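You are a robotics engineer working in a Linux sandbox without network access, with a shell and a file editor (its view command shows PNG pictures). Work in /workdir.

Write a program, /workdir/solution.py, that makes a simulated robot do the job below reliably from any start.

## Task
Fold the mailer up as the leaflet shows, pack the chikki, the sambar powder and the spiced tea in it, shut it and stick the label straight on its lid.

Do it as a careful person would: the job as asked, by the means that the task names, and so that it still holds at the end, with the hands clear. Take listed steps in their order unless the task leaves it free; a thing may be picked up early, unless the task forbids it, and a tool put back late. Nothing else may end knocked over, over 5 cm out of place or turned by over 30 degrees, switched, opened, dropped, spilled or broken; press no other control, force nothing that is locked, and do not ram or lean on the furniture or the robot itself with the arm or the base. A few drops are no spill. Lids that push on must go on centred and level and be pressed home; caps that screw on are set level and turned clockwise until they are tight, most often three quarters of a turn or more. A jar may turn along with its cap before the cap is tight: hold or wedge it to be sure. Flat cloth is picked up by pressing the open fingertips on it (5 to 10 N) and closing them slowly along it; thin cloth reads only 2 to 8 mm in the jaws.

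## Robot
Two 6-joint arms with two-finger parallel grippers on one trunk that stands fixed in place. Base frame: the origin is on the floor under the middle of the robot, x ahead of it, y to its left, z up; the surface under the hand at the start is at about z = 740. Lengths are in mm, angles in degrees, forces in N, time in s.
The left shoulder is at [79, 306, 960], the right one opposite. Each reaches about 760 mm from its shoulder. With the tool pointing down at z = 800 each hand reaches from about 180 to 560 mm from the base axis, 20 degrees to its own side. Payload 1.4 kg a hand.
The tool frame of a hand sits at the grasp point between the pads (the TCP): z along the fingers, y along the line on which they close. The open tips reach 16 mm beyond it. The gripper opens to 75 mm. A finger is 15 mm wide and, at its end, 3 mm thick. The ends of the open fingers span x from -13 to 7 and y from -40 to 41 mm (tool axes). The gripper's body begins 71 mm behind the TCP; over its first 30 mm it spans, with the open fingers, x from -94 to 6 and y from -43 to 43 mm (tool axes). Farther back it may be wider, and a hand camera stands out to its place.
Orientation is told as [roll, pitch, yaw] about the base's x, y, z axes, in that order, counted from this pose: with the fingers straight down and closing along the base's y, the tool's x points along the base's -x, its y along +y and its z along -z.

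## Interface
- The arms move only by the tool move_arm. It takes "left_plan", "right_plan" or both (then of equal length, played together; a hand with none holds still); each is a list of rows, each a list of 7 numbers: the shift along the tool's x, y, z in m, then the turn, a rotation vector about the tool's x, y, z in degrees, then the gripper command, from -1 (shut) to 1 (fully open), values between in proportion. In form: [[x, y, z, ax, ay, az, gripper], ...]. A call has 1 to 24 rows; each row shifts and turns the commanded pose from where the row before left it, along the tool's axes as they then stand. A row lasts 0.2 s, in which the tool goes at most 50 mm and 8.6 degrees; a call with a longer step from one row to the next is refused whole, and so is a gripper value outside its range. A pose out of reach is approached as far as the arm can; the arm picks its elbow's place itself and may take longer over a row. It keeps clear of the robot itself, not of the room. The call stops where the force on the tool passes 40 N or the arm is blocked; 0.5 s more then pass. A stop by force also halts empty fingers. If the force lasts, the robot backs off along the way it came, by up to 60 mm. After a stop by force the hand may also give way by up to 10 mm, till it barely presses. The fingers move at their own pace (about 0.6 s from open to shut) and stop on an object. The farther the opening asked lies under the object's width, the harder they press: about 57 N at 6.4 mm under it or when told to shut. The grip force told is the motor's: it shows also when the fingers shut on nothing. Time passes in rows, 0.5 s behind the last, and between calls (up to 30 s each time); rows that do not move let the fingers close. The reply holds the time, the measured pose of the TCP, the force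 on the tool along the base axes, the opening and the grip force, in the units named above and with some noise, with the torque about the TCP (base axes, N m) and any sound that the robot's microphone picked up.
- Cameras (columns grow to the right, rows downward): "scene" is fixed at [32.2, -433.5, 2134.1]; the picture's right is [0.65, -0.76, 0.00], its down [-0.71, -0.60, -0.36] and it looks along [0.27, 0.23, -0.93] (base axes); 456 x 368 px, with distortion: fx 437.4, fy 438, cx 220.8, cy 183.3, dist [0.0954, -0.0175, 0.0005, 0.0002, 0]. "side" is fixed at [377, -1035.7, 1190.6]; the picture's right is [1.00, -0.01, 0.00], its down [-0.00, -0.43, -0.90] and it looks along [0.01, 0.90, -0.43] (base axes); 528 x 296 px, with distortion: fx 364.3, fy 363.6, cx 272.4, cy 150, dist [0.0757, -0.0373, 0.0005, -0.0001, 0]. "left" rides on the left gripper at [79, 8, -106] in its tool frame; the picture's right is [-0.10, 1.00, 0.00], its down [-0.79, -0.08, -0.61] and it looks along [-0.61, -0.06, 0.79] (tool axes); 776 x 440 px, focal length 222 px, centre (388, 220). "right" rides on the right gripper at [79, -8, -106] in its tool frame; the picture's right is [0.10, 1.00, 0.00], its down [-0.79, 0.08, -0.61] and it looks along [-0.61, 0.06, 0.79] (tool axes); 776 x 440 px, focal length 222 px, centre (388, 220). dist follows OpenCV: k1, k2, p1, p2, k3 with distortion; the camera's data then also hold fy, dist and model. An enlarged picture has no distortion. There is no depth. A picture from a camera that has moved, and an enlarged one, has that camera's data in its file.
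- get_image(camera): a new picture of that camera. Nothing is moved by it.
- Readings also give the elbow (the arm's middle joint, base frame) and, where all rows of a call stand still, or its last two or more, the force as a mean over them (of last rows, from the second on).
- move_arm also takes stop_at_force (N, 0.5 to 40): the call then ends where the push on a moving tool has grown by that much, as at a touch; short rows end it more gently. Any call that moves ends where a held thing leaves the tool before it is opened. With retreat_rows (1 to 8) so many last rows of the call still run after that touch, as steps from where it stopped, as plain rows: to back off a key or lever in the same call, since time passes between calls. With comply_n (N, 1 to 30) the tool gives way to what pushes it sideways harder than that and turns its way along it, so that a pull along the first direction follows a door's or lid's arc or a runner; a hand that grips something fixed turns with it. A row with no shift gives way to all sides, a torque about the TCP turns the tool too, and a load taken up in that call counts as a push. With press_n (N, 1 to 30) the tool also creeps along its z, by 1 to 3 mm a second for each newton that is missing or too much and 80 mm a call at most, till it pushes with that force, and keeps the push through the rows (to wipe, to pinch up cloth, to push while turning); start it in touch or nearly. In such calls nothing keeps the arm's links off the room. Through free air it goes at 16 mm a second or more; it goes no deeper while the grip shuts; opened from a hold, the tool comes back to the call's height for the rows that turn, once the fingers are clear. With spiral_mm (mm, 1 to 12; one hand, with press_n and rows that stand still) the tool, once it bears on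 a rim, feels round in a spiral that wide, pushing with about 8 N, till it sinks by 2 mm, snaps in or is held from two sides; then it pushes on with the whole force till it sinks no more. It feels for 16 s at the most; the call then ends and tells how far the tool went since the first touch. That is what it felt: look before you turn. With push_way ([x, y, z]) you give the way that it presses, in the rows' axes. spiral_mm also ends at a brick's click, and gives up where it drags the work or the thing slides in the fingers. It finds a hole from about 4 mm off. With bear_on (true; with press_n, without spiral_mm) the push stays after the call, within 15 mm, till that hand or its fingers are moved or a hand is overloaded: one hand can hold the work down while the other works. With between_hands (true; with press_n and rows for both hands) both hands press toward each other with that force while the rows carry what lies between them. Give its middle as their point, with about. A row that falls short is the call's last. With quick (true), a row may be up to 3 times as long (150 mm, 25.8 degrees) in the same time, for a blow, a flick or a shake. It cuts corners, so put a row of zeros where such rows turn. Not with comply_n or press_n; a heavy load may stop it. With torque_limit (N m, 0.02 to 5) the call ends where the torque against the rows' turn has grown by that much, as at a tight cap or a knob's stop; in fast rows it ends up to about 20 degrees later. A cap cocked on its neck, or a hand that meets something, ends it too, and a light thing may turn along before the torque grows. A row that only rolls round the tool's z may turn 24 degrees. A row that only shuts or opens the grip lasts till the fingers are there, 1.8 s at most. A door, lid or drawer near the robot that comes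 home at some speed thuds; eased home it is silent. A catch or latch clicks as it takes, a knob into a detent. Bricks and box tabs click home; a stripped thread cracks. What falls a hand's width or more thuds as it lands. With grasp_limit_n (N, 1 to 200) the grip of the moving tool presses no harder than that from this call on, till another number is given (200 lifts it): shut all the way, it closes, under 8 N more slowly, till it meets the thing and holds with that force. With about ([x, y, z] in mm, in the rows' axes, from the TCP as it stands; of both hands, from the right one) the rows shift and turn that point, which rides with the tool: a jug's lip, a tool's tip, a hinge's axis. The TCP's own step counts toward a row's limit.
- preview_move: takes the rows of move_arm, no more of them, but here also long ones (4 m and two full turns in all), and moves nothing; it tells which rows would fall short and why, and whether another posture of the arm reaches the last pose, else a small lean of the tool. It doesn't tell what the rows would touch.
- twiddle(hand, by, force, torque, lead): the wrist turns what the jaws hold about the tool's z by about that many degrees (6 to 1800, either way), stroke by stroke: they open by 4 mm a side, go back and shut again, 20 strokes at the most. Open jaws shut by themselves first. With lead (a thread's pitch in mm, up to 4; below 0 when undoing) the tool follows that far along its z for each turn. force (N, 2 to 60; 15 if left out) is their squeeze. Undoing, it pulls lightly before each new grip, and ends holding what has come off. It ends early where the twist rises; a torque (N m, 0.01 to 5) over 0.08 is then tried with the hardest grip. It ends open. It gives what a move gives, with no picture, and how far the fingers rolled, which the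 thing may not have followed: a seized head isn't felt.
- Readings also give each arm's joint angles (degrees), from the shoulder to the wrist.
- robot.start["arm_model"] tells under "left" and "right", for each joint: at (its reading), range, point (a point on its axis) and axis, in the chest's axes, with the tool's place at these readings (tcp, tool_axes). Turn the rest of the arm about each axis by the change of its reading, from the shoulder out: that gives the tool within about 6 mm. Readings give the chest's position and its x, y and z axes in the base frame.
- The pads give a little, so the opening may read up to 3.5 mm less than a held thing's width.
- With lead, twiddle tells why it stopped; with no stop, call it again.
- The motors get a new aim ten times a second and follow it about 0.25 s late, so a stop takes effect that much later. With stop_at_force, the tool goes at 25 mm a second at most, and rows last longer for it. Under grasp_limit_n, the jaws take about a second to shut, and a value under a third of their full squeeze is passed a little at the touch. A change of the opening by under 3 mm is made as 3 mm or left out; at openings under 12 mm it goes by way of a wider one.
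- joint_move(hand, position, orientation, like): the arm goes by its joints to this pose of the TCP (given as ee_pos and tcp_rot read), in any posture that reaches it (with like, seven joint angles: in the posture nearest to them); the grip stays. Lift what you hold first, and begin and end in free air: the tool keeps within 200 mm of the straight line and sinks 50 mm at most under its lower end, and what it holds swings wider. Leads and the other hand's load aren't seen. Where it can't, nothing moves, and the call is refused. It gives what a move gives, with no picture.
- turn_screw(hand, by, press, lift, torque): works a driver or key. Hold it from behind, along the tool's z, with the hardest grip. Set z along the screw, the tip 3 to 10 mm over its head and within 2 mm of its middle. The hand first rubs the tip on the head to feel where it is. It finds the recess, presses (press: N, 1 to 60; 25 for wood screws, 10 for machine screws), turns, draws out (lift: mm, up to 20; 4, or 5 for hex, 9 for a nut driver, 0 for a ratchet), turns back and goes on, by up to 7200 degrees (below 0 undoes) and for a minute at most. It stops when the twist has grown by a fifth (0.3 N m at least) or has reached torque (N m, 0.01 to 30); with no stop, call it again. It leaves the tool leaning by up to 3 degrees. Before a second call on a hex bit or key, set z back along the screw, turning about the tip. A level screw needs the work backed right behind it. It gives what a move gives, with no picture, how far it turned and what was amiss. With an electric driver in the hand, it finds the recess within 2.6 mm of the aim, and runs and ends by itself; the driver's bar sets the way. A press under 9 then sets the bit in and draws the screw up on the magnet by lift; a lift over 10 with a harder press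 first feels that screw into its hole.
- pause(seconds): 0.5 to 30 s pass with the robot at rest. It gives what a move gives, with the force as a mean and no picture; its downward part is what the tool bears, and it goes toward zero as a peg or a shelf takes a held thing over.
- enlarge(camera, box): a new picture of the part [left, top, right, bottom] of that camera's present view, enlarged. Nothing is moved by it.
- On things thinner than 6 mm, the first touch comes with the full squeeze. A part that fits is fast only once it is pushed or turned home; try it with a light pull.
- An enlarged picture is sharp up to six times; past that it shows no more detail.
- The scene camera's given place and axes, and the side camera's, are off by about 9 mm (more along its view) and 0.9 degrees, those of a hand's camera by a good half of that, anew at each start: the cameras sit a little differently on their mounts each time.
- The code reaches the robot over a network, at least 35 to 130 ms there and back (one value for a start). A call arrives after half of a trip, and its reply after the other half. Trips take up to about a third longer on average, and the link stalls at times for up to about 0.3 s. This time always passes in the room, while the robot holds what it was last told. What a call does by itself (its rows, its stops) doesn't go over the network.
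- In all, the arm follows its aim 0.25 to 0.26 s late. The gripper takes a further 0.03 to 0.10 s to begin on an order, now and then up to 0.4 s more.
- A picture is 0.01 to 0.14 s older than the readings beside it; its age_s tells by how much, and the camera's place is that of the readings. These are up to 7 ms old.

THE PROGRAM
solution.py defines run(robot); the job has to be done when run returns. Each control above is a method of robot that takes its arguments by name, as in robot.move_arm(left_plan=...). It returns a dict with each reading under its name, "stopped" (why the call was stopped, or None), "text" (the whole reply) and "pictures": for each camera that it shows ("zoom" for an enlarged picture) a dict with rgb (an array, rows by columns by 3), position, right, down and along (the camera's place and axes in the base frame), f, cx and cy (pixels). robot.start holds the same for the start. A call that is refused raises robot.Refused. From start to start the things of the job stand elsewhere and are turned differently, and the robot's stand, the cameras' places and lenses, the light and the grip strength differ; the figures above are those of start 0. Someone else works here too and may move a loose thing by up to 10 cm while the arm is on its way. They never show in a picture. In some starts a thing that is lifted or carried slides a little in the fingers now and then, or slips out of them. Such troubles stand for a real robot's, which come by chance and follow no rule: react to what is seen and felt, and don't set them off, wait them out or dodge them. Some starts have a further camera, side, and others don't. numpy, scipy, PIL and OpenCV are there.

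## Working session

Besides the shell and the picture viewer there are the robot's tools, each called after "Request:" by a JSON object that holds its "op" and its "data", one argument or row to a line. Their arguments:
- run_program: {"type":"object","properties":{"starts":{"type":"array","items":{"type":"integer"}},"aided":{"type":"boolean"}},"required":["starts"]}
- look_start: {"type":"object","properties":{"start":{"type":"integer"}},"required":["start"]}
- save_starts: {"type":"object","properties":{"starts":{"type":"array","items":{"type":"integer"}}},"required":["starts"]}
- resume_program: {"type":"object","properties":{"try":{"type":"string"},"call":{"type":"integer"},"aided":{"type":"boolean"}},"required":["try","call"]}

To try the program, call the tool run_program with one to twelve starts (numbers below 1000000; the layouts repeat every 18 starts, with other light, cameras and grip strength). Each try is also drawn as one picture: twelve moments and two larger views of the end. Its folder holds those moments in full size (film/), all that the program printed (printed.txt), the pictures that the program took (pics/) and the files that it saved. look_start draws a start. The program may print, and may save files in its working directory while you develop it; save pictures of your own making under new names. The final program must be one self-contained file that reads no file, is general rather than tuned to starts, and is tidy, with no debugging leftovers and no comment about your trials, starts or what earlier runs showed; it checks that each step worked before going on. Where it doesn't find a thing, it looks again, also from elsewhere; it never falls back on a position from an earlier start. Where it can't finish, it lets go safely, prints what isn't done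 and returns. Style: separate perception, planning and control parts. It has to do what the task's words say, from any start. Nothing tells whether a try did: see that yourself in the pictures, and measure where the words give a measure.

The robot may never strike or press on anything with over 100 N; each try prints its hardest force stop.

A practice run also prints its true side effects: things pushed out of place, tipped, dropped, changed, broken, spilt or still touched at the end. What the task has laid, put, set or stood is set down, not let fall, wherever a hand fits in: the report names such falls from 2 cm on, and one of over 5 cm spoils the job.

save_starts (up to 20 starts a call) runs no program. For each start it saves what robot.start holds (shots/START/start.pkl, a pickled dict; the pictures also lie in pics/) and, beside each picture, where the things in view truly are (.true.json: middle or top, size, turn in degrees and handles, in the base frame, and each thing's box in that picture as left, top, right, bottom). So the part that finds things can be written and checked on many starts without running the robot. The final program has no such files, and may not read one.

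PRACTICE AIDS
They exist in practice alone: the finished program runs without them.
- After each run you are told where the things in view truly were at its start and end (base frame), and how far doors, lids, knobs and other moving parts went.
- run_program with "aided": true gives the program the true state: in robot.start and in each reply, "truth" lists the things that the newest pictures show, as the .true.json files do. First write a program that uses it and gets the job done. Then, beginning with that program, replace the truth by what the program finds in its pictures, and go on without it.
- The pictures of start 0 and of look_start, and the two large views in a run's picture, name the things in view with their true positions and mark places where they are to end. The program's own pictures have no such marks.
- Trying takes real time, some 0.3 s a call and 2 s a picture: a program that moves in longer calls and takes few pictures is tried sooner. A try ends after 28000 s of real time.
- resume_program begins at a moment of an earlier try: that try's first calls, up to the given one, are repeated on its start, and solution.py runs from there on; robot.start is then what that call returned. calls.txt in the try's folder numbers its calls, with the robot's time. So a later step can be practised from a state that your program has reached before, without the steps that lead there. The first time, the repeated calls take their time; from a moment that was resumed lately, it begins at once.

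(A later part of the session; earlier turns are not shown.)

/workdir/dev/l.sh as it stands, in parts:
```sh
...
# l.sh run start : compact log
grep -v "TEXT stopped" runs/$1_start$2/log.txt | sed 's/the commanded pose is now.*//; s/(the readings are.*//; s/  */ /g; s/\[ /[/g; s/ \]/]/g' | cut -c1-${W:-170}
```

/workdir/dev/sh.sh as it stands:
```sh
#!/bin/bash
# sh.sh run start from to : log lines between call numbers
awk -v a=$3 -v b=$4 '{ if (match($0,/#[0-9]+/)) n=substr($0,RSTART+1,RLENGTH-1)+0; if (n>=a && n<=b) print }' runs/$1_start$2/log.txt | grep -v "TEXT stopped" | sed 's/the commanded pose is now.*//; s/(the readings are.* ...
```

```bash
cd /workdir; dev/sh.sh 092 32 488 519 | cut -c1-150 | grep -v "choose"; echo; dev/sh.sh 092 29 298 316 | cut -c1-150| grep -v "choose\|look"; echo; dev/sh.sh 092 34 286 303 | cut -c1-150| grep -v "choose\|look"; cat parts/15_mailer.py | sed -n 1,60p
```

```text
 #488 look L True q0.62/264 d [-0.3 3. 0.3] E(363 10 -89) T(374 12 -89 t0) 
 #489 go L [-175.9 -8. 89.5] e [0.8 -2.3 -0.7] trim [-0.6 1.9 0.6] F [-1.2 3. -0.9] g59.5 o-=44 fe-=84
 #490 go L [-105.5 -8. 111.2] e [1.1 -0. 0.9] trim [-1.1 1.9 0.2] F [-0.1 0.3 -0.9] g59.5 o-=76 be-=88 t-=12 fe-=88 i-=20
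 #491 go L [-75.7 -8. 103.6] e [-0.1 1.1 0.6] trim [-1.1 1.3 -0.1] F [-2. -1.4 2.1] g59.5 o-=89 be-=89 t-=15 i-=25
 #492 go L [-55.1 -8. 87.3] e [-2.7 0.5 -2.5] trim [0.3 1.1 1.1] F [-2.6 -2.2 2.9] g59.5 t-=33 fe-=90 i-=40
 #493 go L [-50.8 -8. 70.9] e [1.7 0.3 0.9] trim [-0.5 0.9 0.7] F [-3.6 -0.2 3.5] g59.5 t-=51
 #494 go L [-52.3 -8. 54.2] e [-1.5 -0.4 -3.6] trim [-0.5 0.9 2.5] F [-3.4 -3.6 2.2] g48.7 t-=74 i-=42
 #495 go L [-58.1 -8. 39.1] e [-2.2 -2.7 -3.5] trim [-0.5 0.9 4.2] F [-1.2 0.5 3.] g42.4 t-=94
 #496 go L [-68.4 -8. 27.3] e [-2.3 -2.5 2.5] trim [-0.5 0.9 4.2] F [-3.9 -2.8 3.7] g29.8 t-=98 i-=53
 #497 go L [-78. -8. 21.5] e [-1.7 -2.3 2.5] trim [-0.5 0.9 4.2] F [-0.7 -0.3 1.9] g21.4 t-=88 i-=77
 #498 go L [-94.7 -8. 22.6] e [-1.6 -1.8 2.1] trim [-0.5 0.9 4.2] F [0.7 1. -0.4] g8.5/40 t-=69 i-=111
 #499 go L [-94.7 -10.8 20.5] e [-0.8 0.3 3.9] trim [-0.5 0.9 4.2] F [1.4 2.7 2.8] g8.5/41 
 #500 go L [-94.7 -10.8 20.5] e [-0.5 -0.7 3.1] trim [-0.5 0.9 4.2] F [0.1 1.9 6.7] g8.5/40 
 #501 go L [-94.7 -10.8 20.5] e [-0.4 -1.3 2.3] trim [-0.5 0.9 4.2] F [-0.4 0.5 10.5] g8.5/40 
 #502 go L [-94.7 -10.8 20.5] e [-1.4 -1.8 1.5] trim [-0.5 0.9 4.2] F [-1.4 0. 15.1] g8.5/41 
 #503 go L [-94.7 -10.8 20.5] e [-0.4 -3.8 1.5] trim [-0.5 0.9 4.2] F [-1.4 1.1 17.5] g8.5/40 
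 #504 go L [-94.7 -10.8 20.5] e [-0.5 -4.4 0.9] trim [-0.5 0.9 4.2] F [-1.5 -0.7 20.] g8.5/40 
 #506 go L [-94.7 -38.1 100.6] e [-0.7 0.2 5.7] trim [-0.5 0.9 4.2] F [-1. 0.4 -2.8] g30.5 
 #507 look L True q0.67/182 d [0.3 -0.4 0.3] E(363 10 -89) T(374 11 -89 t0) fe-=90/90 be-=90/90 o-=89/90 t-=85/70 i-=95/109
== #507 t914 cpu105 seat_side L 
 #509 look L True q0.67/218 d [0.8 -0.2 0.5] E(363 10 -89) T(374 11 -89 t0) fe-=90/90 be-=90/90 o-=89/90 t-=86/70 i-=96/109
 #510 go L [-93.8 -10. 74.] e [-0.7 -4.1 -2.6] trim [0.6 3.2 2.1] F [-2.3 -3.1 0.5] g0.0 i-=109
 #511 go L [-93.8 -10. 66.] e [1.5 -1.1 -0.3] trim [0.6 3.2 2.1] F [-3.8 -3.5 17.] g0.0 
 #512 go L [-93.8 -18.3 110.1] e [-1.3 5.5 2.1] trim [0.6 3.2 2.1] F [1.5 0.6 -1.5] g0.0 
 #513 look L True q0.70/229 d [-0.5 -0.4 -0.] E(363 10 -89) T(374 11 -89 t0) fe-=90/90 be-=90/90 o-=89/90 t-=85/70 i-=95/109
 -> E(363 10 -89) T(374 11 -89 t0) front=90/87 back=88/87 lid=-26/-26 fe+=90/90 be+=90/90 o+=89/90 t+=85/86 i+=95/94 fe-=90/90 be-=90/90 w-=8/9 o-=89/
== #513 t922 cpu106 seat_side L 
 #515 look L True q0.70/227 d [-0.7 0.7 0.4] E(363 9 -89) T(374 11 -89 t0) fe-=90/90 be-=90/90 o-=89/90 t-=86/70 i-=95/109
 #516 go L [-93.8 -10. 74.] e [-1.8 -1.5 0.] trim [1.5 1.2 -0.] F [0.6 -0.2 1.8] g0.0 
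 #517 go L [-93.8 -10. 66.] e [1.6 -3.7 -1.2] trim [1.5 1.2 -0.] F [-1.9 -1.3 25.] g0.0 
 #518 go L [-93.8 -18.3 110.1] e [2.1 2.1 1.5] trim [1.5 1.2 -0.] F [-1. -0.4 -1.7] g0.0 
 #519 look L True q0.74/225 d [-0.4 -0.2 0.] E(363 9 -89) T(374 11 -89 t0) fe-=90/90 be-=90/90 o-=89/90 t-=85/70 i-=95/108
 -> E(363 9 -89) T(374 11 -89 t0) front=90/87 back=88/87 lid=-26/-26 fe+=90/90 be+=90/90 o+=89/90 t+=85/86 i+=95/94 fe-=90/90 be-=90/90 w-=8/9 o-=89/9
 -> E(363 9 -89) T(374 11 -89 t0) front=90/87 back=88/87 lid=-26/-26 fe+=90/90 be+=90/90 o+=89/90 t+=85/86 i+=95/94 fe-=90/90 be-=90/90 w-=8/9 o-=89/9

 #298 go R [52.3 -8. 54.2] e [1.1 -0.4 -0.7] trim [-1.2 1.5 2.7] F [1.8 -1.4 2.7] g49.0 t+=57 i+=57
 #299 go R [58.1 -8. 39.1] e [0.7 -0.7 -2.] trim [-1.2 1.5 3.7] F [2.5 -1.2 2.] g41.5 t+=75 i+=60
 #300 go R [68.4 -8. 27.3] e [-0.9 -0. 2.7] trim [-1.2 1.5 3.7] F [1.8 0. 2.6] g32.5 o+=89 t+=79 i+=70
 #301 go R [78. -8. 21.5] e [0.4 1.2 4.1] trim [-1.2 1.5 3.7] F [-0.1 0.1 3.2] g20.8 t+=84 i+=82
 #302 go R [94.8 -8. 22.6] e [-1.3 1.7 4.1] trim [-1.2 1.5 3.7] F [-1.8 0.7 0.2] g8.5/58 t+=71 i+=109
 #303 go R [94.8 -7.8 23.] e [-1.2 1.5 3.3] trim [-1.2 1.5 3.7] F [0.7 -0.5 0.6] g9.0/9 
 #304 go R [94.8 -7.8 23.] e [-1. 0.8 2.2] trim [-1.2 1.5 3.7] F [1.2 -2.1 6.2] g9.0/10 
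 #305 go R [94.8 -7.8 23.] e [-1.4 0.2 1.3] trim [-1.2 1.5 3.7] F [-0.1 -0. 9.6] g9.0/10 
 #306 go R [94.8 -7.8 23.] e [-1.4 -0.8 0.2] trim [-1.2 1.5 3.7] F [-1.1 -1.6 13.3] g9.2/10 t+=75 i+=106
 #307 go R [94.8 -7.8 23.] e [-0. -3.2 -9.6] trim [-1.2 1.5 3.7] F [-2.2 1.3 9.3] g9.5/6 t+=79 i+=102
 #309 go R [94.7 -28.5 105.2] e [-2. 0.9 2.3] trim [-1.2 1.5 3.7] F [-2.3 2.9 -0.9] g31.5 
== #310 t575 cpu67 seat_side R 
 #313 go R [93.8 -10. 74.] e [0.8 -1.8 -3.3] trim [-0.6 1.4 2.7] F [0.1 0.2 1.6] g0.0 
#314 TEXT heard: click, click
 #314 go R [93.8 -10. 66.] e [-0.6 -1.2 -2.4] trim [-0.6 1.4 2.7] F [1.1 -0.4 15.4] g0.0 o+=90 t+=81 i+=98
 #315 go R [93.8 -10. 111.] e [1.5 0.5 2.7] trim [-0.6 1.4 2.7] F [-0.1 -0.3 -0.6] g0.0 
 -> E(343 49 -95) T(357 54 -94 t0) front=85/82 back=88/87 lid=-22/-22 flap=-6/-7 fe+=90/90 be+=90/90 w+=8/9 o+=89/90 t+=85/81 i+=95/98 fe-=85/84 be-=7
 -> E(343 49 -95) T(357 54 -94 t0) front=85/82 back=88/87 lid=-22/-22 flap=-6/-7 fe+=90/90 be+=90/90 w+=8/9 o+=90/90 t+=85/81 i+=95/98 fe-=85/84 be-=7
== #316 t585 cpu68 raise_side L

 #286 go R [50.8 -8. 70.9] e [-3. -0.3 1.8] trim [-1.3 1.1 1.] F [4.8 -4.2 3.3] g59.8 t+=47
 #287 go R [52.3 -8. 54.2] e [1.8 -0.1 -3.3] trim [-1.3 1.1 2.6] F [3.8 -2.9 3.3] g48.9 t+=72 i+=45
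 #288 go R [58.1 -8. 39.1] e [-0.2 -0.4 -1.2] trim [-1.3 1.1 3.2] F [1.6 -1.6 1.7] g42.1 t+=85 i+=48
 #289 go R [68.4 -8. 27.3] e [-1.7 0.1 3.] trim [-1.3 1.1 3.2] F [0.6 -0. 2.4] g32.8 t+=88 i+=60
 #290 go R [78. -8. 21.5] e [-0.8 1.4 7.5] trim [-1.3 1.1 3.2] F [-0.2 0. 5.4] g21.8/4 t+=92 i+=69
 #291 go R [94.8 -8. 22.6] e [-2.3 3.3 7.2] trim [-1.3 1.1 3.2] F [-3.2 2. 2.9] g8.5/59 t+=68 i+=112
 #292 go R [94.8 -5.8 26.6] e [-1.4 1.7 3.1] trim [-1.3 1.1 3.2] F [-0.3 -0.1 -0.3] g9.1/10 
 #293 go R [94.8 -5.8 26.6] e [-1.9 0.7 2.6] trim [-1.3 1.1 3.2] F [-0.3 1.1 5.3] g9.1/10 
 #294 go R [94.8 -5.8 26.6] e [-1.7 -0. 1.4] trim [-1.3 1.1 3.2] F [-0.5 -0.9 9.] g9.1/10 t+=71 i+=109
 #295 go R [94.8 -5.8 26.6] e [0. -1.1 -8.2] trim [-1.3 1.1 3.2] F [-1.2 0.6 6.8] g9.4/6 t+=80 i+=101
 #297 go R [94.8 -26.5 108.9] e [-0.9 1.4 2.8] trim [-1.3 1.1 3.2] F [-0.3 0.4 -1.4] g31.5 
== #298 t596 cpu60 seat_side R 
 #301 go R [93.8 -10. 74.] e [1.1 -2.2 -2.4] trim [-0.9 1.7 1.9] F [2.8 -2. 0.4] g0.0 
#302 TEXT heard: click, click
 #302 go R [93.8 -10. 66.] e [1.8 -1.2 -2.6] trim [-0.9 1.7 1.9] F [0.6 -2.1 16.3] g0.0 t+=88 i+=92
 #303 go R [93.8 -10. 111.] e [-0.1 1.9 3.] trim [-0.9 1.7 1.9] F [3.4 -4.2 -1.6] g0.0 
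# ============================================================================
# The mailer: x along its length, y toward the lid, z up from the table
# ============================================================================

CARD = 3.0
SIDES = (1, -1)


class Panel:
    """A panel of the flat blank: its parent, a point of its crease, the way out from there, and its outline."""

    def __init__(self, parent, crease, out, outline):
        self.parent, self.crease, self.out = parent, vec(*crease, CARD / 2), vec(*out, 0)
        self.axis, self.outline = cross(self.out, EZ), np.array(outline, float)

    def bend(self, angle):
        return turned(self.crease, self.axis * angle)


def mirrored(half, axis):
    """An outline from one half of it."""
    flip = vec(-1, 1) if axis == 0 else vec(1, -1)
    return list(half) + [point * flip for point in np.array(half, float)[::-1]]


def make_panels():
    notch = [(11 * cosd(a), -121.3 + 11 * sind(a)) for a in (0, 36, 72)]
    corner = [(60.3 + 22 * cosd(a), 271.8 + 22 * sind(a)) for a in (0, 30, 60, 90)]
    ear = np.array([(94.8, 62), (146, 62), (150, 66), (150, 103.5), (125, 117.7), (94.8, 120)])
    wing = np.array([(87, 124), (103.5, 129.7), (114, 137), (125, 149.5), (135, 163), (140.8, 173.5), (140.8, 211.5),
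                     (87, 230.5)])
    panels = {
        "base": Panel(None, (0, 59), (0, -1), mirrored([(98.2, -59), (98.2, 59)], 0)),
        "front": Panel("base", (0, -59), (0, -1), mirrored([(94.8, -59), (94.8, -121.3)] + notch, 0)),
        "back": Panel("base", (0, 59), (0, 1), mirrored([(94.8, 59), (94.8, 121.7)], 0)),
        "lid": Panel("back", (0, 121.7), (0, 1), mirrored([(87, 121.7), (87, 236.6)], 0)),
        "flap": Panel("lid", (0, 236.6), (0, 1), mirrored([(82.3, 236.6)] + corner, 0)),
    }
    for s in SIDES:
        def strip(parent, half):
            return Panel(parent, (s * half[0][0], 0), (s, 0), mirrored([(s * x, y) for x, y in half], 1))

        panels["front ear", s] = Panel("front", (s * 94.8, -91), (s, 0), ear * (s, -1))
        panels["back ear", s] = Panel("back", (s * 94.8, 91), (s, 0), ear * (s, 1))
        panels["wing", s] = Panel("lid", (s * 87, 177), (s, 0), wing * (s, 1))
        panels["outer", s] = strip("base", [(98.2, 60.3), (161.2, 60.3)])
        panels["top", s] = strip(("outer", s), [(161.2, 56.4), (168.1, 56.4)])
        panels["inner", s] = strip(("top", s), [(168.1, 56.2), (229.5, 52.5), (229.5, 42), (232, 42), (232, 20),
                                                (229.5, 20)])
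    return panels


PANELS = make_panels()
NAMES = list(PANELS)
SLOTS = [np.array([(89.3, 19), (94.5, 19), (94.5, 43), (89.3, 43)]) * (s, t) for s in SIDES for t in SIDES]


def placed(name, angles):
    """The pose that takes a panel from the flat blank to where these crease angles put it.
```

```bash
cd /workdir; dev/sh.sh 092 26 329 380 | cut -c1-200 | head -64; sed -n '489,548p' parts/44_manoeuvres.py
```

```text
 #329 look L True q0.72/135 d [-0.3 0.1 0.6] E(363 3 -92) T(369 1 -92 t0) fe-=90/90 be-=90/90 o-=90/90 t-=85/88 i-=95/91
 -> E(363 3 -92) T(369 1 -92 t0) front=88/89 back=90/88 lid=-24/-24 fe+=90/90 be+=90/90 o+=89/90 t+=85/88 i+=95/92 fe-=90/90 be-=90/90 w-=10/11 o-=90/90 t-=85/88 i-=95/91
 -> E(363 3 -92) T(369 1 -92 t0) front=88/89 back=90/88 lid=-24/-24 fe+=90/90 be+=90/90 o+=89/90 t+=85/88 i+=95/92 fe-=90/90 be-=90/90 w-=10/11 o-=90/90 t-=85/88 i-=95/91
== #329 t641 cpu67 pick_up sambar powder 
 carry L 1.02 (-30,0,0,25,0,(-54 2 90)) 2.3robot 2.4robot 1.1front 1.3front
 #330 go R [94.7 -35.1 99.5] e [-0.7 -0.4 0.2] trim [1.3 1.5 0.7] F [-0.3 0.7 -1.7] g30.7 
 park R
 #333 look L None q0.00/0 d [0. 0. 0.] E(363 3 -92) T(368 1 -92 t0) 
 sharpen True (374 422 21) sambar T(380 418 751 y21 t0)
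 #334 go L [-420. -1.5 36.8] e [2.1 -1.7 -2.2] trim [-1.7 1.3 1.8] F [-0. 1.4 2.1] g75.0 front=89
 #335 go L [-420. -1.5 8.8] e [-1.1 -0.6 -0.3] trim [-1.1 1.6 1.9] F [0.7 -1.2 2.3] g75.0 
 #336 go L [-420. -1.5 8.8] e [0.5 -1.1 -1.4] trim [-1.1 1.6 1.9] F [-0.6 -0.3 -0.3] g47.4 
 #336 grip 47.4
 #337 go L [-420. -1.5 68.8] e [0.9 -2.4 -0.5] trim [-1.1 1.6 1.9] F [0.5 0.1 -3.6] g47.4 
 -> sambar T(379 418 812 y21 t0) chikki T(401 -484 749 y68 t0) spiced T(585 -240 751 y-62 t0)
== #337 t665 cpu68 set_down
 #339 look L True q0.68/258 d [1.3 -2.2 0.8] E(364 3 -92) T(368 1 -92 t0) 
 #340 go L [-52.2 2. 86.5] e [-1.7 -3.8 -3.8] trim [1.3 3. 3.1] F [1.3 0.9 1.3] g47.4 
 #341 go L [-52.2 2. 44.5] e [-0.4 0.7 -0.6] trim [1.6 2.5 3.5] F [0.8 -0.4 1.2] g47.4 
 #342 go L [-52.2 2. 16.5] e [1.1 -0.4 0.5] trim [1.6 2.5 3.5] F [-0.2 -1.6 0.9] g47.4 
 #343 go L [-49.5 -7. 31.9] e [1.3 1.4 1.2] trim [1.6 2.5 3.5] F [-0.8 -0.2 -0.7] g53.6 
 #344 go L [-37.1 -48. 101.8] e [4.2 1.8 3.4] trim [1.6 2.5 3.5] F [-0.9 1.6 -2.1] g53.3 
 -> sambar T(373 54 754 y-2 t0) chikki T(401 -484 749 y68 t0) spiced T(585 -240 751 y-62 t0)
 #345 look L True q0.73/230 d [-1.6 0.8 0.1] E(364 2 -92) T(368 1 -92 t0) 
 find True sambar powder (421 54 -5) sambar T(373 54 754 y-2 t0)
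== #345 t678 cpu70 pick_up sambar powder 
 carry R -0.55 (-30,0,0,13,-0.3,(-54 2 90)) -0.0w- 1.1w- 0.3robot 1.6robot
 carry R -0.55 (-30,0,0,13,-0.3,(313 48 90)) -0.0w- 1.1w- 1.9robot 2.6robot
!!! #345 packing the sambar powder: no hand reaches it
 park L
 park R
 #348 look L True q0.74/129 d [2.9 -4.1 0.8] E(364 4 -93) T(368 1 -92 t0) back=90/89 o-=90/90 t-=85/88 i-=95/91
 #349 look R True q0.72/107 d [-1.6 -4.3 0.1] E(365 2 -92) T(368 1 -92 t0) back=90/89 o-=90/90 t-=85/88 i-=95/91
 recovered E(365 2 -92) T(368 1 -92 t0) front=90/89 back=90/89 lid=-26/-24 fe+=90/90 be+=90/90 o+=90/90 t+=85/88 i+=95/92 fe-=90/90 be-=90/90 w-=10/11 o-=90/90 t-=85/88 i-=95/91
== #349 t686 cpu75 pick_up sambar powder 
 carry L -0.30 (-30,0,0,25,-0.3,(-54 2 90)) 0.1w- 1.3w- 0.4robot 1.6front
 carry L -0.30 (-30,0,0,25,-0.3,(-388 11 107)) 0.1w- 1.3w- 1.6robot 2.4robot
 #351 look L True q0.58/206 d [-9.3 0.5 0.8] E(365 -3 -92) T(368 -8 -93 t0) 
 sharpen True (393 49 -1) sambar T(374 45 754 y-2 t0)
 #352 go L [-53.2 0.6 36.9] e [-2.7 3.8 1.7] trim [2.1 -3. -1.3] F [-3. -3.3 1.9] g72.8 t-=88
 #353 go L [-53.2 0.6 8.9] e [-1.2 -3.7 -0.8] trim [2.7 -1.2 -0.9] F [-1.1 -1.1 3.4] g72.8 
 #354 go L [-53.2 0.6 8.9] e [0. 0.4 -0.4] trim [2.7 -1.2 -0.9] F [-0.6 -1.6 1.7] g56.7 i-=93
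 #354 grip 56.7
 #355 go L [-53.2 0.6 68.9] e [-1.2 -1.7 -4.5] trim [2.7 -1.2 -0.9] F [-0.4 0.1 -2.1] g56.7 
 -> sambar T(370 41 810 y-2 t1) chikki T(401 -484 749 y68 t0) spiced T(585 -240 751 y-62 t0)
== #355 t706 cpu78 set_down
 #357 look L False q0.11/244 d [0. 0. 0.] E(365 -3 -92) T(335 -21 -94 t11) 
!!! #357 packing the sambar powder: the mailer isn't where it was
 park L
 park R
 #360 look L False q0.13/94 d [0. 0. 0.] E(365 -3 -92) T(287 231 179 t15) back=90/89 o-=90/90 t-=85/87 i-=95/93
 #361 look R False q0.00/103 d [0. 0. 0.] E(365 -3 -92) T(287 231 179 t15) back=90/89 o-=90/90 t-=85/87 i-=95/93
 #365 look L False q0.06/317 d [107.5 -151.3 -0.] E(371 -57 -152) T(310 77 -91 t30) 
 #365 look R False q0.08/307 d [71.2 -357.7 0.] E(353 195 -36) T(310 77 -91 t30) 
 recovered E(365 -3 -92) T(310 77 -91 t30) front=90/89 back=90/89 lid=-24/-26 fe+=90/90 be+=90/90 o+=90/90 t+=85/88 i+=95/92 fe-=90/90 be-=90/90 w-=10/11 o-=90/90 t-=85/87 i-=95/93
== #365 t733 cpu89 set_down
 park R
 #368 look L False q0.11/214 d [0. 0. 0.] E(365 -3 -92) T(340 -20 -93 t12) 
!!! #368 packing the sambar powder: the mailer isn't where it was
 park L
 park R
 #371 look L False q0.20/72 d [0. 0. 0.] E(365 -3 -92) T(288 227 179 t15) back=90/89 o-=90/90 t-=85/87 i-=95/93
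 #372 look R False q0.00/203 d [0. 0. 0.] E(365 -3 -92) T(288 227 179 t15) back=90/89 o-=90/90 t-=85/87 i-=95/93
 #376 look L False q0.06/338 d [107.5 -152. -0.] E(371 -57 -152) T(311 78 -91 t30) 
BERTHS = {"sambar powder": (-54, 10), "chikki": (57, -10), "spiced tea": (3, 0)}  # x in the box, the hand's lean
LABEL_ON_LID = pose((10, 0, WALL_TOP))


def within_box(frame):
    return (np.abs(frame[:2, 3]) < (85, 50)).all()


def berths(name, size, packed):
    """The poses at which a carton is let go in the box, on top of any that is in its way there.

    Beside a wall it is tipped, to give the hand room.
    """
    x, lean = BERTHS[name]
    foot = np.mgrid[-2:3, -2:3, :1].reshape(3, -1).T * size[[1, 0, 2]] / 4.5 + (x, 0, 10)
    level = CARD + 1 + max((block.size[2] for block in packed if block.distance(foot).min() < 0), default=0)
    tipped = turned(vec(x + np.sign(lean) * size[1] / 2, 0, level), EY * lean)
    return [tipped @ pose((x, 2, level), rot(EZ * yaw)) for yaw in (90, -90)]


class Carry(Manoeuvre):
    """Takes a carton by its long sides from where it lies to one of some poses."""

    touched, working = ["table", "base"] + walls(1) + walls(-1), 75

    def __init__(self, hand, angles, size, source, targets):
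        super().__init__(hand, angles)
        self.size, self.source, self.targets = size, source, targets

    @property
    def target(self):
        return self.variant[-1]

    def variants(self):
        return itertools.product(range(-40, 41, 10), (0, -10, 10), (0, 180), (25, 13), (0, -0.3, 0.3), self.targets)

    def cost(self):
        pitch, lean, _, slack, along, _ = self.variant
        return abs(pitch) / 200 + abs(lean) / 25 + (25 - slack) / 40 + 2 * abs(along)

    def grip(self, gap, up=0):
        """In the carton's frame; the fingers' lowest corner stays clear of the table."""
        pitch, lean, turn, _, along, _ = self.variant
        rotation = rot(EX * lean) @ rot(EY * pitch) @ rot(EZ * turn) @ FINGERS_DOWN
        height = max(7 + abs(lean) / 3, self.size[2] - 20) + abs(pitch) / 20
        return Aim((along * self.size[0], 0, height + up), rotation, gap)

    def load(self):
        return apply(inverse(self.grip(0).tcp), np.mgrid[-3:4, -3:4:3, :1].reshape(3, -1).T * self.size / 6)

    def take(self, source, up=0):
        return self.grip(min(self.size[1] + self.variant[3], 75), up).into(source)

    def put(self, gap, up=0):
        return self.grip(gap).into(self.target).moved(EZ * up)

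    def stages(self):
        return [(self.take(self.source, up), {}) for up in (0, 50)] + [
            (self.put(self.size[1] + 5, up), {}) for up in (0, 80)]
```

```bash
cd /workdir; for s in 21 24 26 27 29 30 32 33 34 35; do echo -n "$s: "; awk '/roll_side L/{on=1} on&&/find (True|False)/{print}' runs/092_start$s/log.txt | sed 's/ powder//; s/spiced tea/tea/; s/find True//; s/  */ /g' | tr '\n' ';' ; echo; done; python3 dev/mont.py viz/m.png 0.9 runs/092_start26/look_0345_l.jpg $(ls runs/092_start21/look_03[5-9]*.jpg | sed -n '6p'); sed -n '1,186p' parts/36_things.py
```

```text
21:  sambar (398 57 -91) sambar T(355 61 754 y2 t0); chikki (395 -68 93) chikki T(353 -50 752 y2 t0); tea (372 0 10) spiced T(356 5 754 y1 t0);
24:  find False sambar sambar T(369 56 754 y179 t0); sambar (367 62 -0) sambar T(369 56 754 y179 t0); chikki (404 -66 91) chikki T(367 -54 752 y179 t0); tea (400 -1 111) spiced T(368 -1 754 y178 t0);
26:  sambar (421 54 -5) sambar T(373 54 754 y-2 t0);
27:  sambar (403 54 86) sambar T(373 46 754 y-1 t0); chikki (407 -81 91) chikki T(375 -64 752 y-179 t0); tea (403 -13 122) spiced T(373 -12 754 y0 t0);
29:  sambar (397 461 26) sambar T(409 466 751 y26 t0); sambar (408 59 91) sambar T(384 66 754 y0 t0); chikki (403 -64 92) chikki T(385 -45 752 y0 t0); find False tea spiced T(387 7 754 y180 t0); tea (368 -1 -2) spiced T(387 7 754 y180 t0);
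30:  sambar (369 69 -1) sambar T(341 68 754 y2 t0); chikki (371 -44 1) chikki T(344 -44 752 y2 t0); tea (357 11 1) spiced T(344 10 754 y2 t0);
32:  sambar (384 67 -1) sambar T(375 67 754 y1 t0); chikki (408 -396 -17) chikki T(418 -395 749 y-16 t0); chikki (399 -62 93) chikki T(378 -47 752 y1 t0); tea (394 2 -66) spiced T(377 6 754 y1 t0);
33:  sambar (391 56 -179) sambar T(360 55 754 y179 t0); chikki (437 -508 -34) chikki T(409 -512 749 y143 t0); chikki (469 -494 -35) chikki T(443 -499 749 y143 t0); chikki (400 -64 91) chikki T(355 -49 752 y178 t0); find False tea spiced T(356 1 754 y-2 t0); tea (366 2 -3) spiced T(356 1 754 y-2 t0);
34:  sambar (369 79 6) sambar T(358 69 754 y8 t0); chikki (386 -31 -174) chikki T(374 -40 752 y-172 t0); tea (380 12 121) spiced T(366 6 754 y-170 t0);
35:  find False sambar sambar T(372 50 754 y-6 t0); sambar (367 53 -7) sambar T(372 50 754 y-6 t0); chikki (402 -300 1) chikki T(408 -302 749 y0 t0); chikki (390 -77 85) chikki T(360 -58 752 y-6 t0); tea (394 -14 -76) spiced T(365 -7 754 y174 t0);

# ============================================================================
# Perception: the other things on the table
# ============================================================================

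CARTONS = {"sambar powder": vec(85, 48, 22), "chikki": vec(90, 42, 18), "spiced tea": vec(70, 48, 22)}
FEEDER, LABEL = vec(120, 112, 73), vec(60, 90, 0)
LABEL_ON_FEEDER = pose((0, -40, 75))
CORNERS = np.array(list(itertools.product((-0.5, 0.5), (-0.5, 0.5), (0, 1))))
FACES = np.array([(0, 2, 3, 1), (4, 5, 7, 6), (0, 1, 5, 4), (2, 6, 7, 3), (0, 4, 6, 2), (1, 3, 7, 5)])


def flat_poses(places):
    """Poses of rows of x, y and yaw."""
    x, y, yaw = np.moveaxis(np.asarray(places, float), -1, 0)
    result = np.tile(np.eye(4), x.shape + (1, 1))
    result[..., 0, :], result[..., 1, :] = (np.stack(row, -1) for row in (
        (cosd(yaw), -sind(yaw), 0 * x, x), (sind(yaw), cosd(yaw), 0 * x, y)))
    return result


class Colours:
    """For each pixel of a view, from 0 to 1: how much it looks like each kind of thing."""

    def __init__(self, view, camera):
        self.view, self.camera = view, camera
        self.relative = (view.rgb + 3) / np.float32(view.table + 3)
        red, green = np.moveaxis(tint(view.rgb) - tint(view.table), -1, 0)
        self.light = light = self.relative.mean(-1)
        self.like = {
            "sambar powder": step(red, 0.6, 0.95) * step(green - 0.7 * red, 0.25, 0),
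            "chikki": step(green, 0.7, 1.1) * step(red, 0.85, 0.65) * step(red, -0.05, 0.1),
            "spiced tea": step(red, -0.2, -0.45) * step(green, -0.1, 0.1),
            "feeder": step(light, 0.85, 0.7) * step(green, -0.05, -0.11) * step(np.abs(red), 0.2, 0.1),
            "table": step(np.hypot(red, green), 0.16, 0.09) * step(light, 0.4, 0.6) * step(light, 1.55, 1.35),
            "card": view.cardness(view.rgb) * step(light, 0.35, 0.5),
            "paper": step(self.relative.min(-1), 1.15, 1.4)}
        self.open = np.pad(view.robot_depth[2:-2, 2:-2] > 1000, 2)

    def at(self, points, image):
        """An image's values where these points of the base frame show; 0 where they don't."""
        seen = apply(inverse(self.camera), points)
        return self.view.at(self.view.project(seen), np.float32(image)) * self.view.shows(seen)

    def evidence(self, name):
        """Pixels speak for a thing by its colour, print filled in, and against it where the table or the card shows."""
        like = cv2.morphologyEx(np.float32(self.like[name]), cv2.MORPH_CLOSE, np.ones((7, 7)))
        return like - (1 - like) * np.maximum(self.like["table"], self.like["card"])

    def whiteness(self, frame):
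        """Evidence for the label, judged by the lightest part of where it is believed to be."""
        light = self.relative.min(-1)
        white = np.percentile(self.at(apply(frame, LABEL * np.mgrid[-8:9, -8:9, :1].T / 16), light), 85)
        return 2 * step(light / max(white, 0.8), 0.6, 0.85) - 1


class Outline:
    """Sums up the evidence in one picture within the outline of a box that is carried by the pose sought."""

    PARTS = (np.arange(20)[:, None] + 0.5) / 20

    def __init__(self, colours, evidence, size, offset=np.eye(4)):
        self.view, self.camera, self.corners = colours.view, colours.camera, apply(offset, CORNERS * size)
        self.sums = np.cumsum(np.float32(evidence * colours.open), 1)

    def cover(self, frames):
        """For each pose: the evidence within the outline, summed along its rim, and the outline's area."""
        seen = inverse(self.camera) @ frames
        corners = self.corners @ np.swapaxes(seen[:, :3, :3], 1, 2) + seen[:, None, :3, 3]
        faces = self.view.project(corners)[:, FACES] - (0.5, 0)
        sides = np.roll(faces, -1, 2) - faces
        rims = self.view.at(faces[..., None, :] + sides[..., None, :] * self.PARTS, self.sums).mean(-1)
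        areas = dot(faces[..., 0] + sides[..., 0] / 2, sides[..., 1])
        facing = (areas > 0) & (corners[..., 2] > 20).all(-1, keepdims=True)
        return dot(dot(rims, sides[..., 1]), facing), dot(areas, facing)


def fit_outlines(outlines, frame, shift, turn):
    """The pose, near this one and in its plane, that covers most evidence; that evidence; and its best share."""
    chance, middle, spread = np.random.default_rng(0), np.zeros((1, 3)), vec(shift, shift, turn)
    for _ in range(9):
        tries = np.vstack([middle, np.repeat(middle, 150 // len(middle), 0) + spread * chance.normal(size=(150, 3))])
        scores = sum(outline.cover(frame @ flat_poses(tries))[0] for outline in outlines)
        middle, spread = tries[np.argsort(-scores)[:5]], spread * 0.55
    found = frame @ flat_poses(middle[:1])
    totals, areas = np.hstack([outline.cover(found) for outline in outlines])
    return found[0], totals.sum(), (totals / (areas + 30)).max()


def find_front_edge(sights, level):
    """The pose of the table's front edge, with x onto the table: there the dark floor ends and the top begins.

    Where no edge shows, the table reaches under the robot's body.
    """
    x, yaw = np.mgrid[90:400:3, -30:31]
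    frames = pose((0, 0, level)) @ flat_poses(np.stack([x, 0 * x, yaw], -1))
    line, score = np.c_[np.zeros(41), np.linspace(-400, 400, 41), np.zeros(41)], 0
    for sight in sights:
        floor, top = (sight.at((line + EX * off) @ np.swapaxes(frames[..., :3, :3], -1, -2) + frames[..., None, :3, 3],
                               sight.light) for off in (-6, 6))
        score += (step(top / (floor + 1e-3), 1.3, 1.8) * (floor > 0)).sum(-1)
    return frames[np.unravel_index(score.argmax(), score.shape)] if score.max() > 20 else pose((150, 0, level))


class Ground:
    """The table top as a map, on which things are sought."""

    CELL, DEPTH = 6, 620
    GRID = np.mgrid[60:960:CELL, -750:750:CELL].transpose(1, 2, 0).astype(float)

    def __init__(self, sights, level):
        """sights: the Colours of some views."""
        self.level, self.edge = level, find_front_edge(sights, level)
        self.points = np.insert(self.GRID, 2, level, -1)
        self.on_table = np.abs(self.inside(self.points) - self.DEPTH / 2) < self.DEPTH / 2
        seen = np.max([each.at(self.points, each.like["table"]) for each in sights], 0) * self.on_table
        bare = cv2.medianBlur(np.uint8(seen > 0.4), 5)
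        self.bare = cv2.distanceTransform(np.pad(bare, 1), cv2.DIST_L2, 5)[1:-1, 1:-1] * self.CELL

    def cell(self, points):
        return np.int32(((points[..., :2] - self.GRID[0, 0]) / self.CELL + 0.5).clip(0, vec(*self.bare.shape) - 1))

    def inside(self, points):
        """How far behind the table's front edge these points lie."""
        return apply(inverse(self.edge), points)[..., 0]

    def spot(self, sights, name, height, width, near=None):
        """The place on the table that shows most of a thing's colour."""
        seen = sum(each.at(self.points + EZ * height, each.like[name]) for each in sights) * self.on_table
        if near is not None:
            seen *= np.linalg.norm(self.GRID - near[:2], axis=-1) < 170
        seen = cv2.GaussianBlur(seen, (0, 0), width / 3 / self.CELL)
        return pose(self.points[np.unravel_index(seen.argmax(), seen.shape)])

    def carton(self, sights, name, near=None, tumbled=False):
        """A carton, lying flat or, if it has tumbled, maybe on its side; and how well it shows."""
        start, found = self.spot(sights, name, 18, 50, near), []
        for size in [CARTONS[name]] + [CARTONS[name][[0, 2, 1]]] * tumbled:
            outlines = [Outline(each, each.evidence(name), size) for each in sights]
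            frame, total, share = fit_outlines(outlines, start, 8, 60)
            found.append((total * (0.9 if found else 1), Block(frame, size), share))
        return max(found, key=first)[1:]

    def feeder(self, sights, near=None):
        """The feeder's pose, with the label's free end toward its -y, and how well it shows."""
        outlines = [Outline(each, each.evidence("feeder"), FEEDER) for each in sights]
        frame, _, share = fit_outlines(outlines, self.spot(sights, "feeder", 30, 130, near), 20, 40)
        labels = [Outline(each, 2 * each.like["paper"] - 1, LABEL, LABEL_ON_FEEDER) for each in sights]
        turns = frame @ flat_poses([(0, 0, yaw) for yaw in (0, 90, 180, 270)])
        frame = turns[sum(label.cover(turns)[0] for label in labels).argmax()]
        return fit_outlines(outlines + labels, frame, 4, 3)[0], share

    def leaflet(self, sights, label):
        """The room that the leaflet takes up, leaning back from its foot; None if it isn't near."""
        white = np.zeros(self.GRID.shape[:2], bool)
        for each in sights:
            eye = each.camera[:3, 3]
            past_label = np.linalg.norm(np.cross(units(self.points - eye), label - eye), axis=-1) > 75
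            white |= (each.at(self.points, each.like["paper"]) > 0.5) & past_label
        white &= (self.inside(self.points) > 300) & (np.abs(self.GRID[..., 1]) < 520)
        _, parts, stats, _ = cv2.connectedComponentsWithStats(np.uint8(white))
        points = self.GRID[np.isin(parts, 1 + np.flatnonzero(stats[1:, 4] > 150))]
        if len(points) < 100:
            return None
        feet = []
        for yaw in range(-40, 41, 2):
            local = points @ rot(EZ * yaw)[:2, :2]
            foot = local[local[:, 0] < np.percentile(local[:, 0], 0.5) + 15]
            feet.append((len(foot), yaw, foot[:, 0].min(), foot[:, 1].min(), foot[:, 1].max()))
        _, yaw, x, low, high = max(feet)
        foot = pose(rotation=rot(EZ * yaw)) @ pose((x, (low + high) / 2, self.level), rot(EY * 20))
        return Block(foot @ pose((60, 0, 0)), (120, high - low + 20, 320))


def find_fingertips(views, expected):
    """Where the open fingers end in a hand's pictures: they alone are dark in all of them."""
    light = np.max([view.rgb[..., 0] / view.table[0] for view in views], 0)
    found = []
    for x, y in np.int32(expected):
        patch = cv2.resize(light[y - 25:y + 25, x - 30:x + 30], None, fx=4, fy=4)
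        dark = np.uint8(patch < 0.6 * np.percentile(patch[-40:], 15) + 0.4 * np.percentile(patch[:60], 30))
        _, parts, stats, _ = cv2.connectedComponentsWithStats(dark)
        rows, columns = np.nonzero(parts == 1 + stats[1:, 4].argmax())
        tip = vec(columns[rows < rows.min() + 3].mean() + 0.5, rows.min())
        found.append(vec(x - 30, y - 25) + tip / 4 - 0.5)
    return np.array(found)
```

View /workdir/viz/m.png

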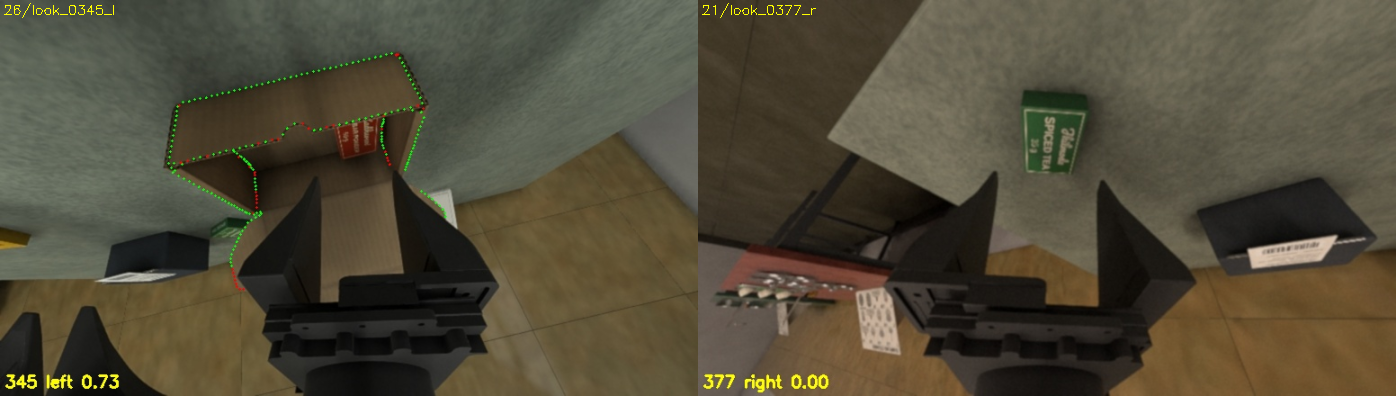

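```bash
cd /workdir; dev/sh.sh 092 25 136 166 | cut -c1-190 | head -40; echo; dev/sh.sh 092 27 474 530 | cut -c1-170 | head -75
```

```text
 #136 look R True q0.85/258 d [-1.6 -0.6 0.2] E(374 26 -82) T(365 32 -81 t0) base=1/0 back=1/0
 -> E(374 26 -82) T(365 32 -81 t0) front=86/88 fe+=-18/-18 i+=17/17 fe-=-16/-18 i-=16/17
== #136 t269 cpu22 start_panel back
 choose Lever R 1.28 (1,112,0) 
 #138 look R True q0.87/247 d [0.1 -0.1 0.1] E(374 26 -82) T(365 32 -81 t0) 
 #139 go R [112. 60. 13.] e [-0.8 -4. -0.1] trim [0.6 2.8 0.] F [-1.2 2.2 0.2] g66.4 
 #140 go R [112. 73.2 2.4] e [-0.6 1.7 -0.5] trim [0.6 2.8 0.] F [1.6 -6. 19.5] g65.8 
 #141 go R [112. 68.7 2.6] e [-2.1 3.2 -2.2] trim [0.6 2.8 0.] F [0. -1.3 19.1] g44.5 
 #142 go R [112. 60. 7.] e [1. 2.6 2.6] trim [0.6 2.8 0.] F [4.8 -9.5 0.7] g66.4 
 #143 go R [112. 60. 13.] e [1.5 -0. -1.6] trim [-0.4 2.8 0.] F [-1.8 5.1 -1.6] g66.4 
 #144 go R [112. 73.2 2.6] e [-0.6 -0.9 -3.1] trim [-0.4 2.8 0.] F [1. -2.7 22.3] g66.4 
 #145 go R [112. 68.7 2.7] e [-0.5 -1.6 -2.7] trim [-0.4 2.8 0.] F [-0.2 2.8 20.3] g57.8 
#146 STOP move_arm ['right_plan'] stopped in row 18 (right hand): the arm was blocked; 
 #146 go R [112. 60. 3.] e [1.7 5.1 3.6] trim [0. 0. 0.] F [0.6 1. 1.4] g55.4 back=30 be+=33 lid=-2
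 #148 go R [112. 60. 3.] e [1.9 3.8 -0.9] trim [0. 0. 0.] F [0.7 1.6 7.2] g64.7 back=11 be+=26
 #149 go R [112. 60. 63.] e [1.5 -1.7 -9.9] trim [0. 0. 0.] F [3.7 -7.1 -1.2] g65.1 o+=-8 be+=17 w-=3
 #150 look R False q0.20/224 d [0. 0. 0.] E(374 26 -82) T(367 39 -84 t22) base=11/0 back=11/10 be+=0/17 o+=0/-8
 park R
 #152 look R False q0.08/336 d [0. 0. 0.] E(374 26 -82) T(269 -91 -91 t34) base=11/0 back=11/12 be+=0/17 o+=0/-11
!!! #152 starting the back wall: the mailer isn't where it was
 park L
 park R
 #155 look L False q0.03/329 d [0. 0. 0.] E(374 26 -82) T(269 -90 -91 t34) back=11/12 be+=0/17 o+=0/-11
 #156 look R False q0.20/299 d [0. 0. 0.] E(374 26 -82) T(269 -90 -91 t34) back=11/12 be+=0/17 o+=0/-11
 #160 look L False q0.30/188 d [-206.9 -134.3 0.] E(536 -160 -82) T(393 -40 -170 t57) back=11/19 o+=0/-23
 #160 look R False q0.15/411 d [172.7 -2.8 0.] E(362 104 -42) T(393 -40 -170 t57) back=11/19 o+=0/-23
 recovered E(374 26 -82) T(393 -40 -170 t57) base=11/0 front=86/88 back=11/19 fe+=-18/-18 be+=0/7 w+=0/6 o+=0/-23 i+=18/17 fe-=-16/-18 i-=16/18
== #160 t326 cpu38 fold_back
 choose LiftBack L 1.00 (0,20,24) 
 choose Straddle R 0.74 22 
 #163 look R False q0.17/342 d [0. 0. 0.] E(374 26 -82) T(230 103 -84 t35) back=11/22 be+=0/12 w+=0/10 o+=0/-16
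!!! #163 folding the back wall: the mailer isn't where it was
 park L
 park R
 #166 look L False q0.20/227 d [0. 0. 0.] E(374 26 -82) T(260 -82 -89 t35) back=11/16 lid=0/1 be+=0/12 o+=0/-16 w-=0/1

 #474 go L [-7.7 -15. 25.4] e [-4.3 -3.6 -3.3] trim [1.6 3. 2.] F [-1.6 -1.2 15.9] g0.0 
 #476 look R True q0.78/154 d [0.2 -0.4 -0.3] E(369 -12 -90) T(372 -9 -89 t0) 
 #477 go R [152.3 51.2 156.7] e [0.3 -0.3 0.2] trim [-0.3 0.3 -0.1] F [2.1 5.4 -0.3] g34.0 
 #478 go R [122. 53.4 139.3] e [-0.8 -0. -0.3] trim [0.1 0.3 0.] F [0.8 0. 0.7] g34.0 
 #479 go R [122. 53.4 139.3] e [0.2 -1.1 -1.6] trim [0.1 0.3 0.] F [-0.2 -0. 2.1] g2.1/50 w+=2
 #479 grip 2.1
 #480 go R [114.6 32.1 137.6] e [-0.4 -2.5 -1.1] trim [0.2 1. 0.4] F [1.7 -1.2 2.7] g2.1/52 w+=37
 #481 go R [96.7 19.9 136.6] e [-0.5 -1.5 -0.8] trim [0.4 1.4 0.6] F [1.7 -2.3 5.1] g2.1/50 back=88 w+=73
 #482 go R [75. 20.7 136.6] e [-1.2 -0.7 -0.6] trim [0.7 1.6 0.8] F [3.3 -2.6 1.] g2.1/51 lid=6 w+=109
 #484 go R [102.8 8.1 127.5] e [-1.5 3.8 4.7] trim [0.7 1.6 0.8] F [-0.9 2.4 3.] g2.1/50 w+=65
 #486 go R [118.5 -6.9 156.6] e [-0.2 1.8 2.] trim [0.7 1.6 0.8] F [-0.1 2.1 -1.3] g34.1 w+=60
 #487 look R True q0.54/151 d [0.6 -2.1 0.6] E(370 -11 -89) T(372 -9 -89 t0) 
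 -> E(370 -11 -89) T(372 -9 -89 t0) front=90/90 back=90/89 lid=2/6 fe+=90/90 be+=90/90 w+=63/60 o+=89/90 t+=85/84 i+=95/95 fe-=90/90 be-=90/90 w-=17/15 o-=90/90 t-=85/90 
== #487 t903 cpu91 roll_wing R
 choose WingRoll R 1.02 (20,-10,-1) 
 #488 go L [-24.7 -32.3 62.8] e [0.1 -0.9 -0.1] trim [1.6 3. 2.] F [1.2 -0.1 -0.4] g0.0 lid=2
 choose Press L 1.01 ([-7.7 -15. 25.4],t24>-155,c178) 
 #490 look L True q0.50/126 d [-0. 1.5 -0.7] E(369 -11 -89) T(372 -9 -89 t0) 
 #491 go L [-7.7 -15. 33.4] e [-2.8 -4.8 -2.5] trim [2.3 3.8 2.] F [-2.1 -1.5 0.6] g0.0 
 #492 go L [-7.7 -15. 25.4] e [-2.1 -2.9 -2.4] trim [2.3 3.8 2.] F [0.7 1.5 13.7] g0.0 
 #495 look R True q0.80/149 d [1. 1.2 -2.] E(369 -11 -89) T(372 -9 -89 t0) 
 #496 go R [118.1 26.9 135.] e [-1.7 -1. 0.7] trim [1.4 0.8 -0.5] F [2.4 4.6 -2.] g75.0 
 #497 go R [102.4 14.9 132.2] e [-2.8 -2.3 -1.2] trim [3.1 2.2 0.2] F [1.3 1.7 -0.7] g74.9 w+=74
 #498 go R [88.5 13.5 133.] e [-0.4 0.9 1.] trim [3.3 1.6 -0.4] F [2. 1.9 -1.1] g75.0 w+=89
 #499 go R [74.4 16.8 134.1] e [0.5 0.8 1.7] trim [3.1 1.2 -1.4] F [1.9 -1.2 -0.6] g75.0 lid=0 w+=106
 #500 go R [64.7 22.5 134.9] e [-0.5 1.5 0.2] trim [3.3 0.2 -1.5] F [1.9 1.3 0.] g46.2 lid=-3 w+=120
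 #501 go R [56.6 29.4 135.1] e [2.4 -0.3 -0.3] trim [1.9 0.4 -1.4] F [2.4 1.5 -1.4] g29.1 lid=1 w+=136
 #502 go R [49.3 40.8 135.5] e [1.6 1.4 -0.3] trim [0.9 -0.5 -1.2] F [3.4 0.7 0.8] g15.9 back=90 lid=0 w+=160
 #503 go R [49.3 40.8 135.5] e [0.8 -0.1 -0.5] trim [0.5 -0.4 -0.9] F [2.4 1.7 -1.] g16.2 
 #505 go R [67.8 20.3 134.6] e [-0.9 0.2 0.6] trim [0. 0. 0.] F [-0.6 -0.5 0.6] g59.7 w+=119
 #506 go R [139.9 13.4 152.9] e [-0.6 0.1 -0.2] trim [0. 0. 0.] F [-0.9 -2.7 0.4] g75.0 w+=94
 #507 look R True q0.75/161 d [-1.2 -0.7 0.2] E(370 -11 -90) T(372 -9 -89 t0) w+=92/94
 -> E(370 -11 -90) T(372 -9 -89 t0) front=90/90 back=90/90 fe+=90/90 be+=90/90 w+=92/94 o+=89/90 t+=85/84 i+=95/95 fe-=90/90 be-=90/90 w-=15/15 o-=90/90 t-=85/89 i-=95/90
== #507 t946 cpu97 fold_on_lid LidFold Press 
 choose LidFold L 1.30 ((-122,197),-30,-1,5,5) 
 #508 go L [-23. -23.3 66.8] e [-0.9 -0.3 1.1] trim [2.3 3.8 2.] F [0.5 0.7 -1.9] g0.0 
 choose Press R 0.47 ([16.3 0. 25.4],t36>-23,c5) 0.5other arm 0.5other arm 0.5other arm
 park L
 #513 look R False q0.35/205 d [0. 0. 0.] E(370 -11 -90) T(372 -9 -89 t5) w+=92/108
!!! #513 folding a wing: the mailer isn't where it was
 #514 go R [73.4 -23.7 115.3] e [-0.1 -1.5 0.7] trim [0. 0. 0.] F [-1.7 0.7 -0.5] g0.0 
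 park L
 park R
 #517 look L True q0.74/90 d [0.4 1.5 0.5] E(368 -11 -90) T(372 -9 -89 t0) lid=0/-1 w-=38/15
 #518 look R True q0.83/89 d [0.4 -2.2 0.2] E(368 -11 -90) T(372 -9 -89 t0) lid=0/-1 w-=38/15
 recovered E(368 -11 -90) T(372 -9 -89 t0) front=90/90 back=90/89 fe+=90/90 be+=90/90 w+=92/94 o+=89/90 t+=85/84 i+=95/95 fe-=90/90 be-=90/90 w-=38/15 o-=90/90 t-=85/89 i
== #518 t969 cpu103 fold_on_lid LidFold Press 
 choose LidFold L 1.30 ((-122,197),-30,-1,-5,-5) 
 choose Press R 0.57 ([16.3 -15. 25.4],t36>0,c46) 0.7t+ 0.7t+ 0.6w+
 #521 look R True q0.69/126 d [1.4 -0.3 -0.3] E(368 -11 -90) T(372 -9 -89 t0) w-=38/15
 #522 go R [16.3 -15. 33.4] e [0.5 0.2 -1.6] trim [-0.4 -0.1 1.3] F [1.5 -0. 1.7] g0.0 
 #523 go R [16.3 -15. 25.4] e [2.9 -5.3 -3.5] trim [-0.4 -0.1 1.3] F [0.2 -0.3 15.7] g0.0 
 #525 look L True q0.52/182 d [0.8 -0.2 -0.2] E(368 -10 -90) T(372 -9 -89 t0) w-=38/15
 #526 go L [-138.8 22.3 158.1] e [-1. -1.8 -2.4] trim [0.8 1.4 1.9] F [-1.1 -1.8 0.8] g34.0 
 #527 go L [-114.8 40.3 140.1] e [-13. 12.9 6.8] trim [7.3 -5. -1.5] F [-6.3 -1.6 3.7] g34.2 w-=3
 #528 go L [-114.8 40.3 140.1] e [3.5 -6.2 -3.] trim [7.3 -5. -1.5] F [-0. -0.2 0.7] g0.0 w-=10
!!! #528 folding a wing: the fingers shut on nothing
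 #529 go L [-162.8 4.3 181.1] e [6.4 -6.9 -0.8] trim [7.3 -5. -1.5] F [2.3 3.6 -1.5] g0.0 
 #530 go R [57.6 -15.1 86.9] e [-2.5 0.7 4.] trim [-0.4 -0.1 1.3] F [-0.7 -1.4 -2.6] g0.0 
 park L
 park R
```

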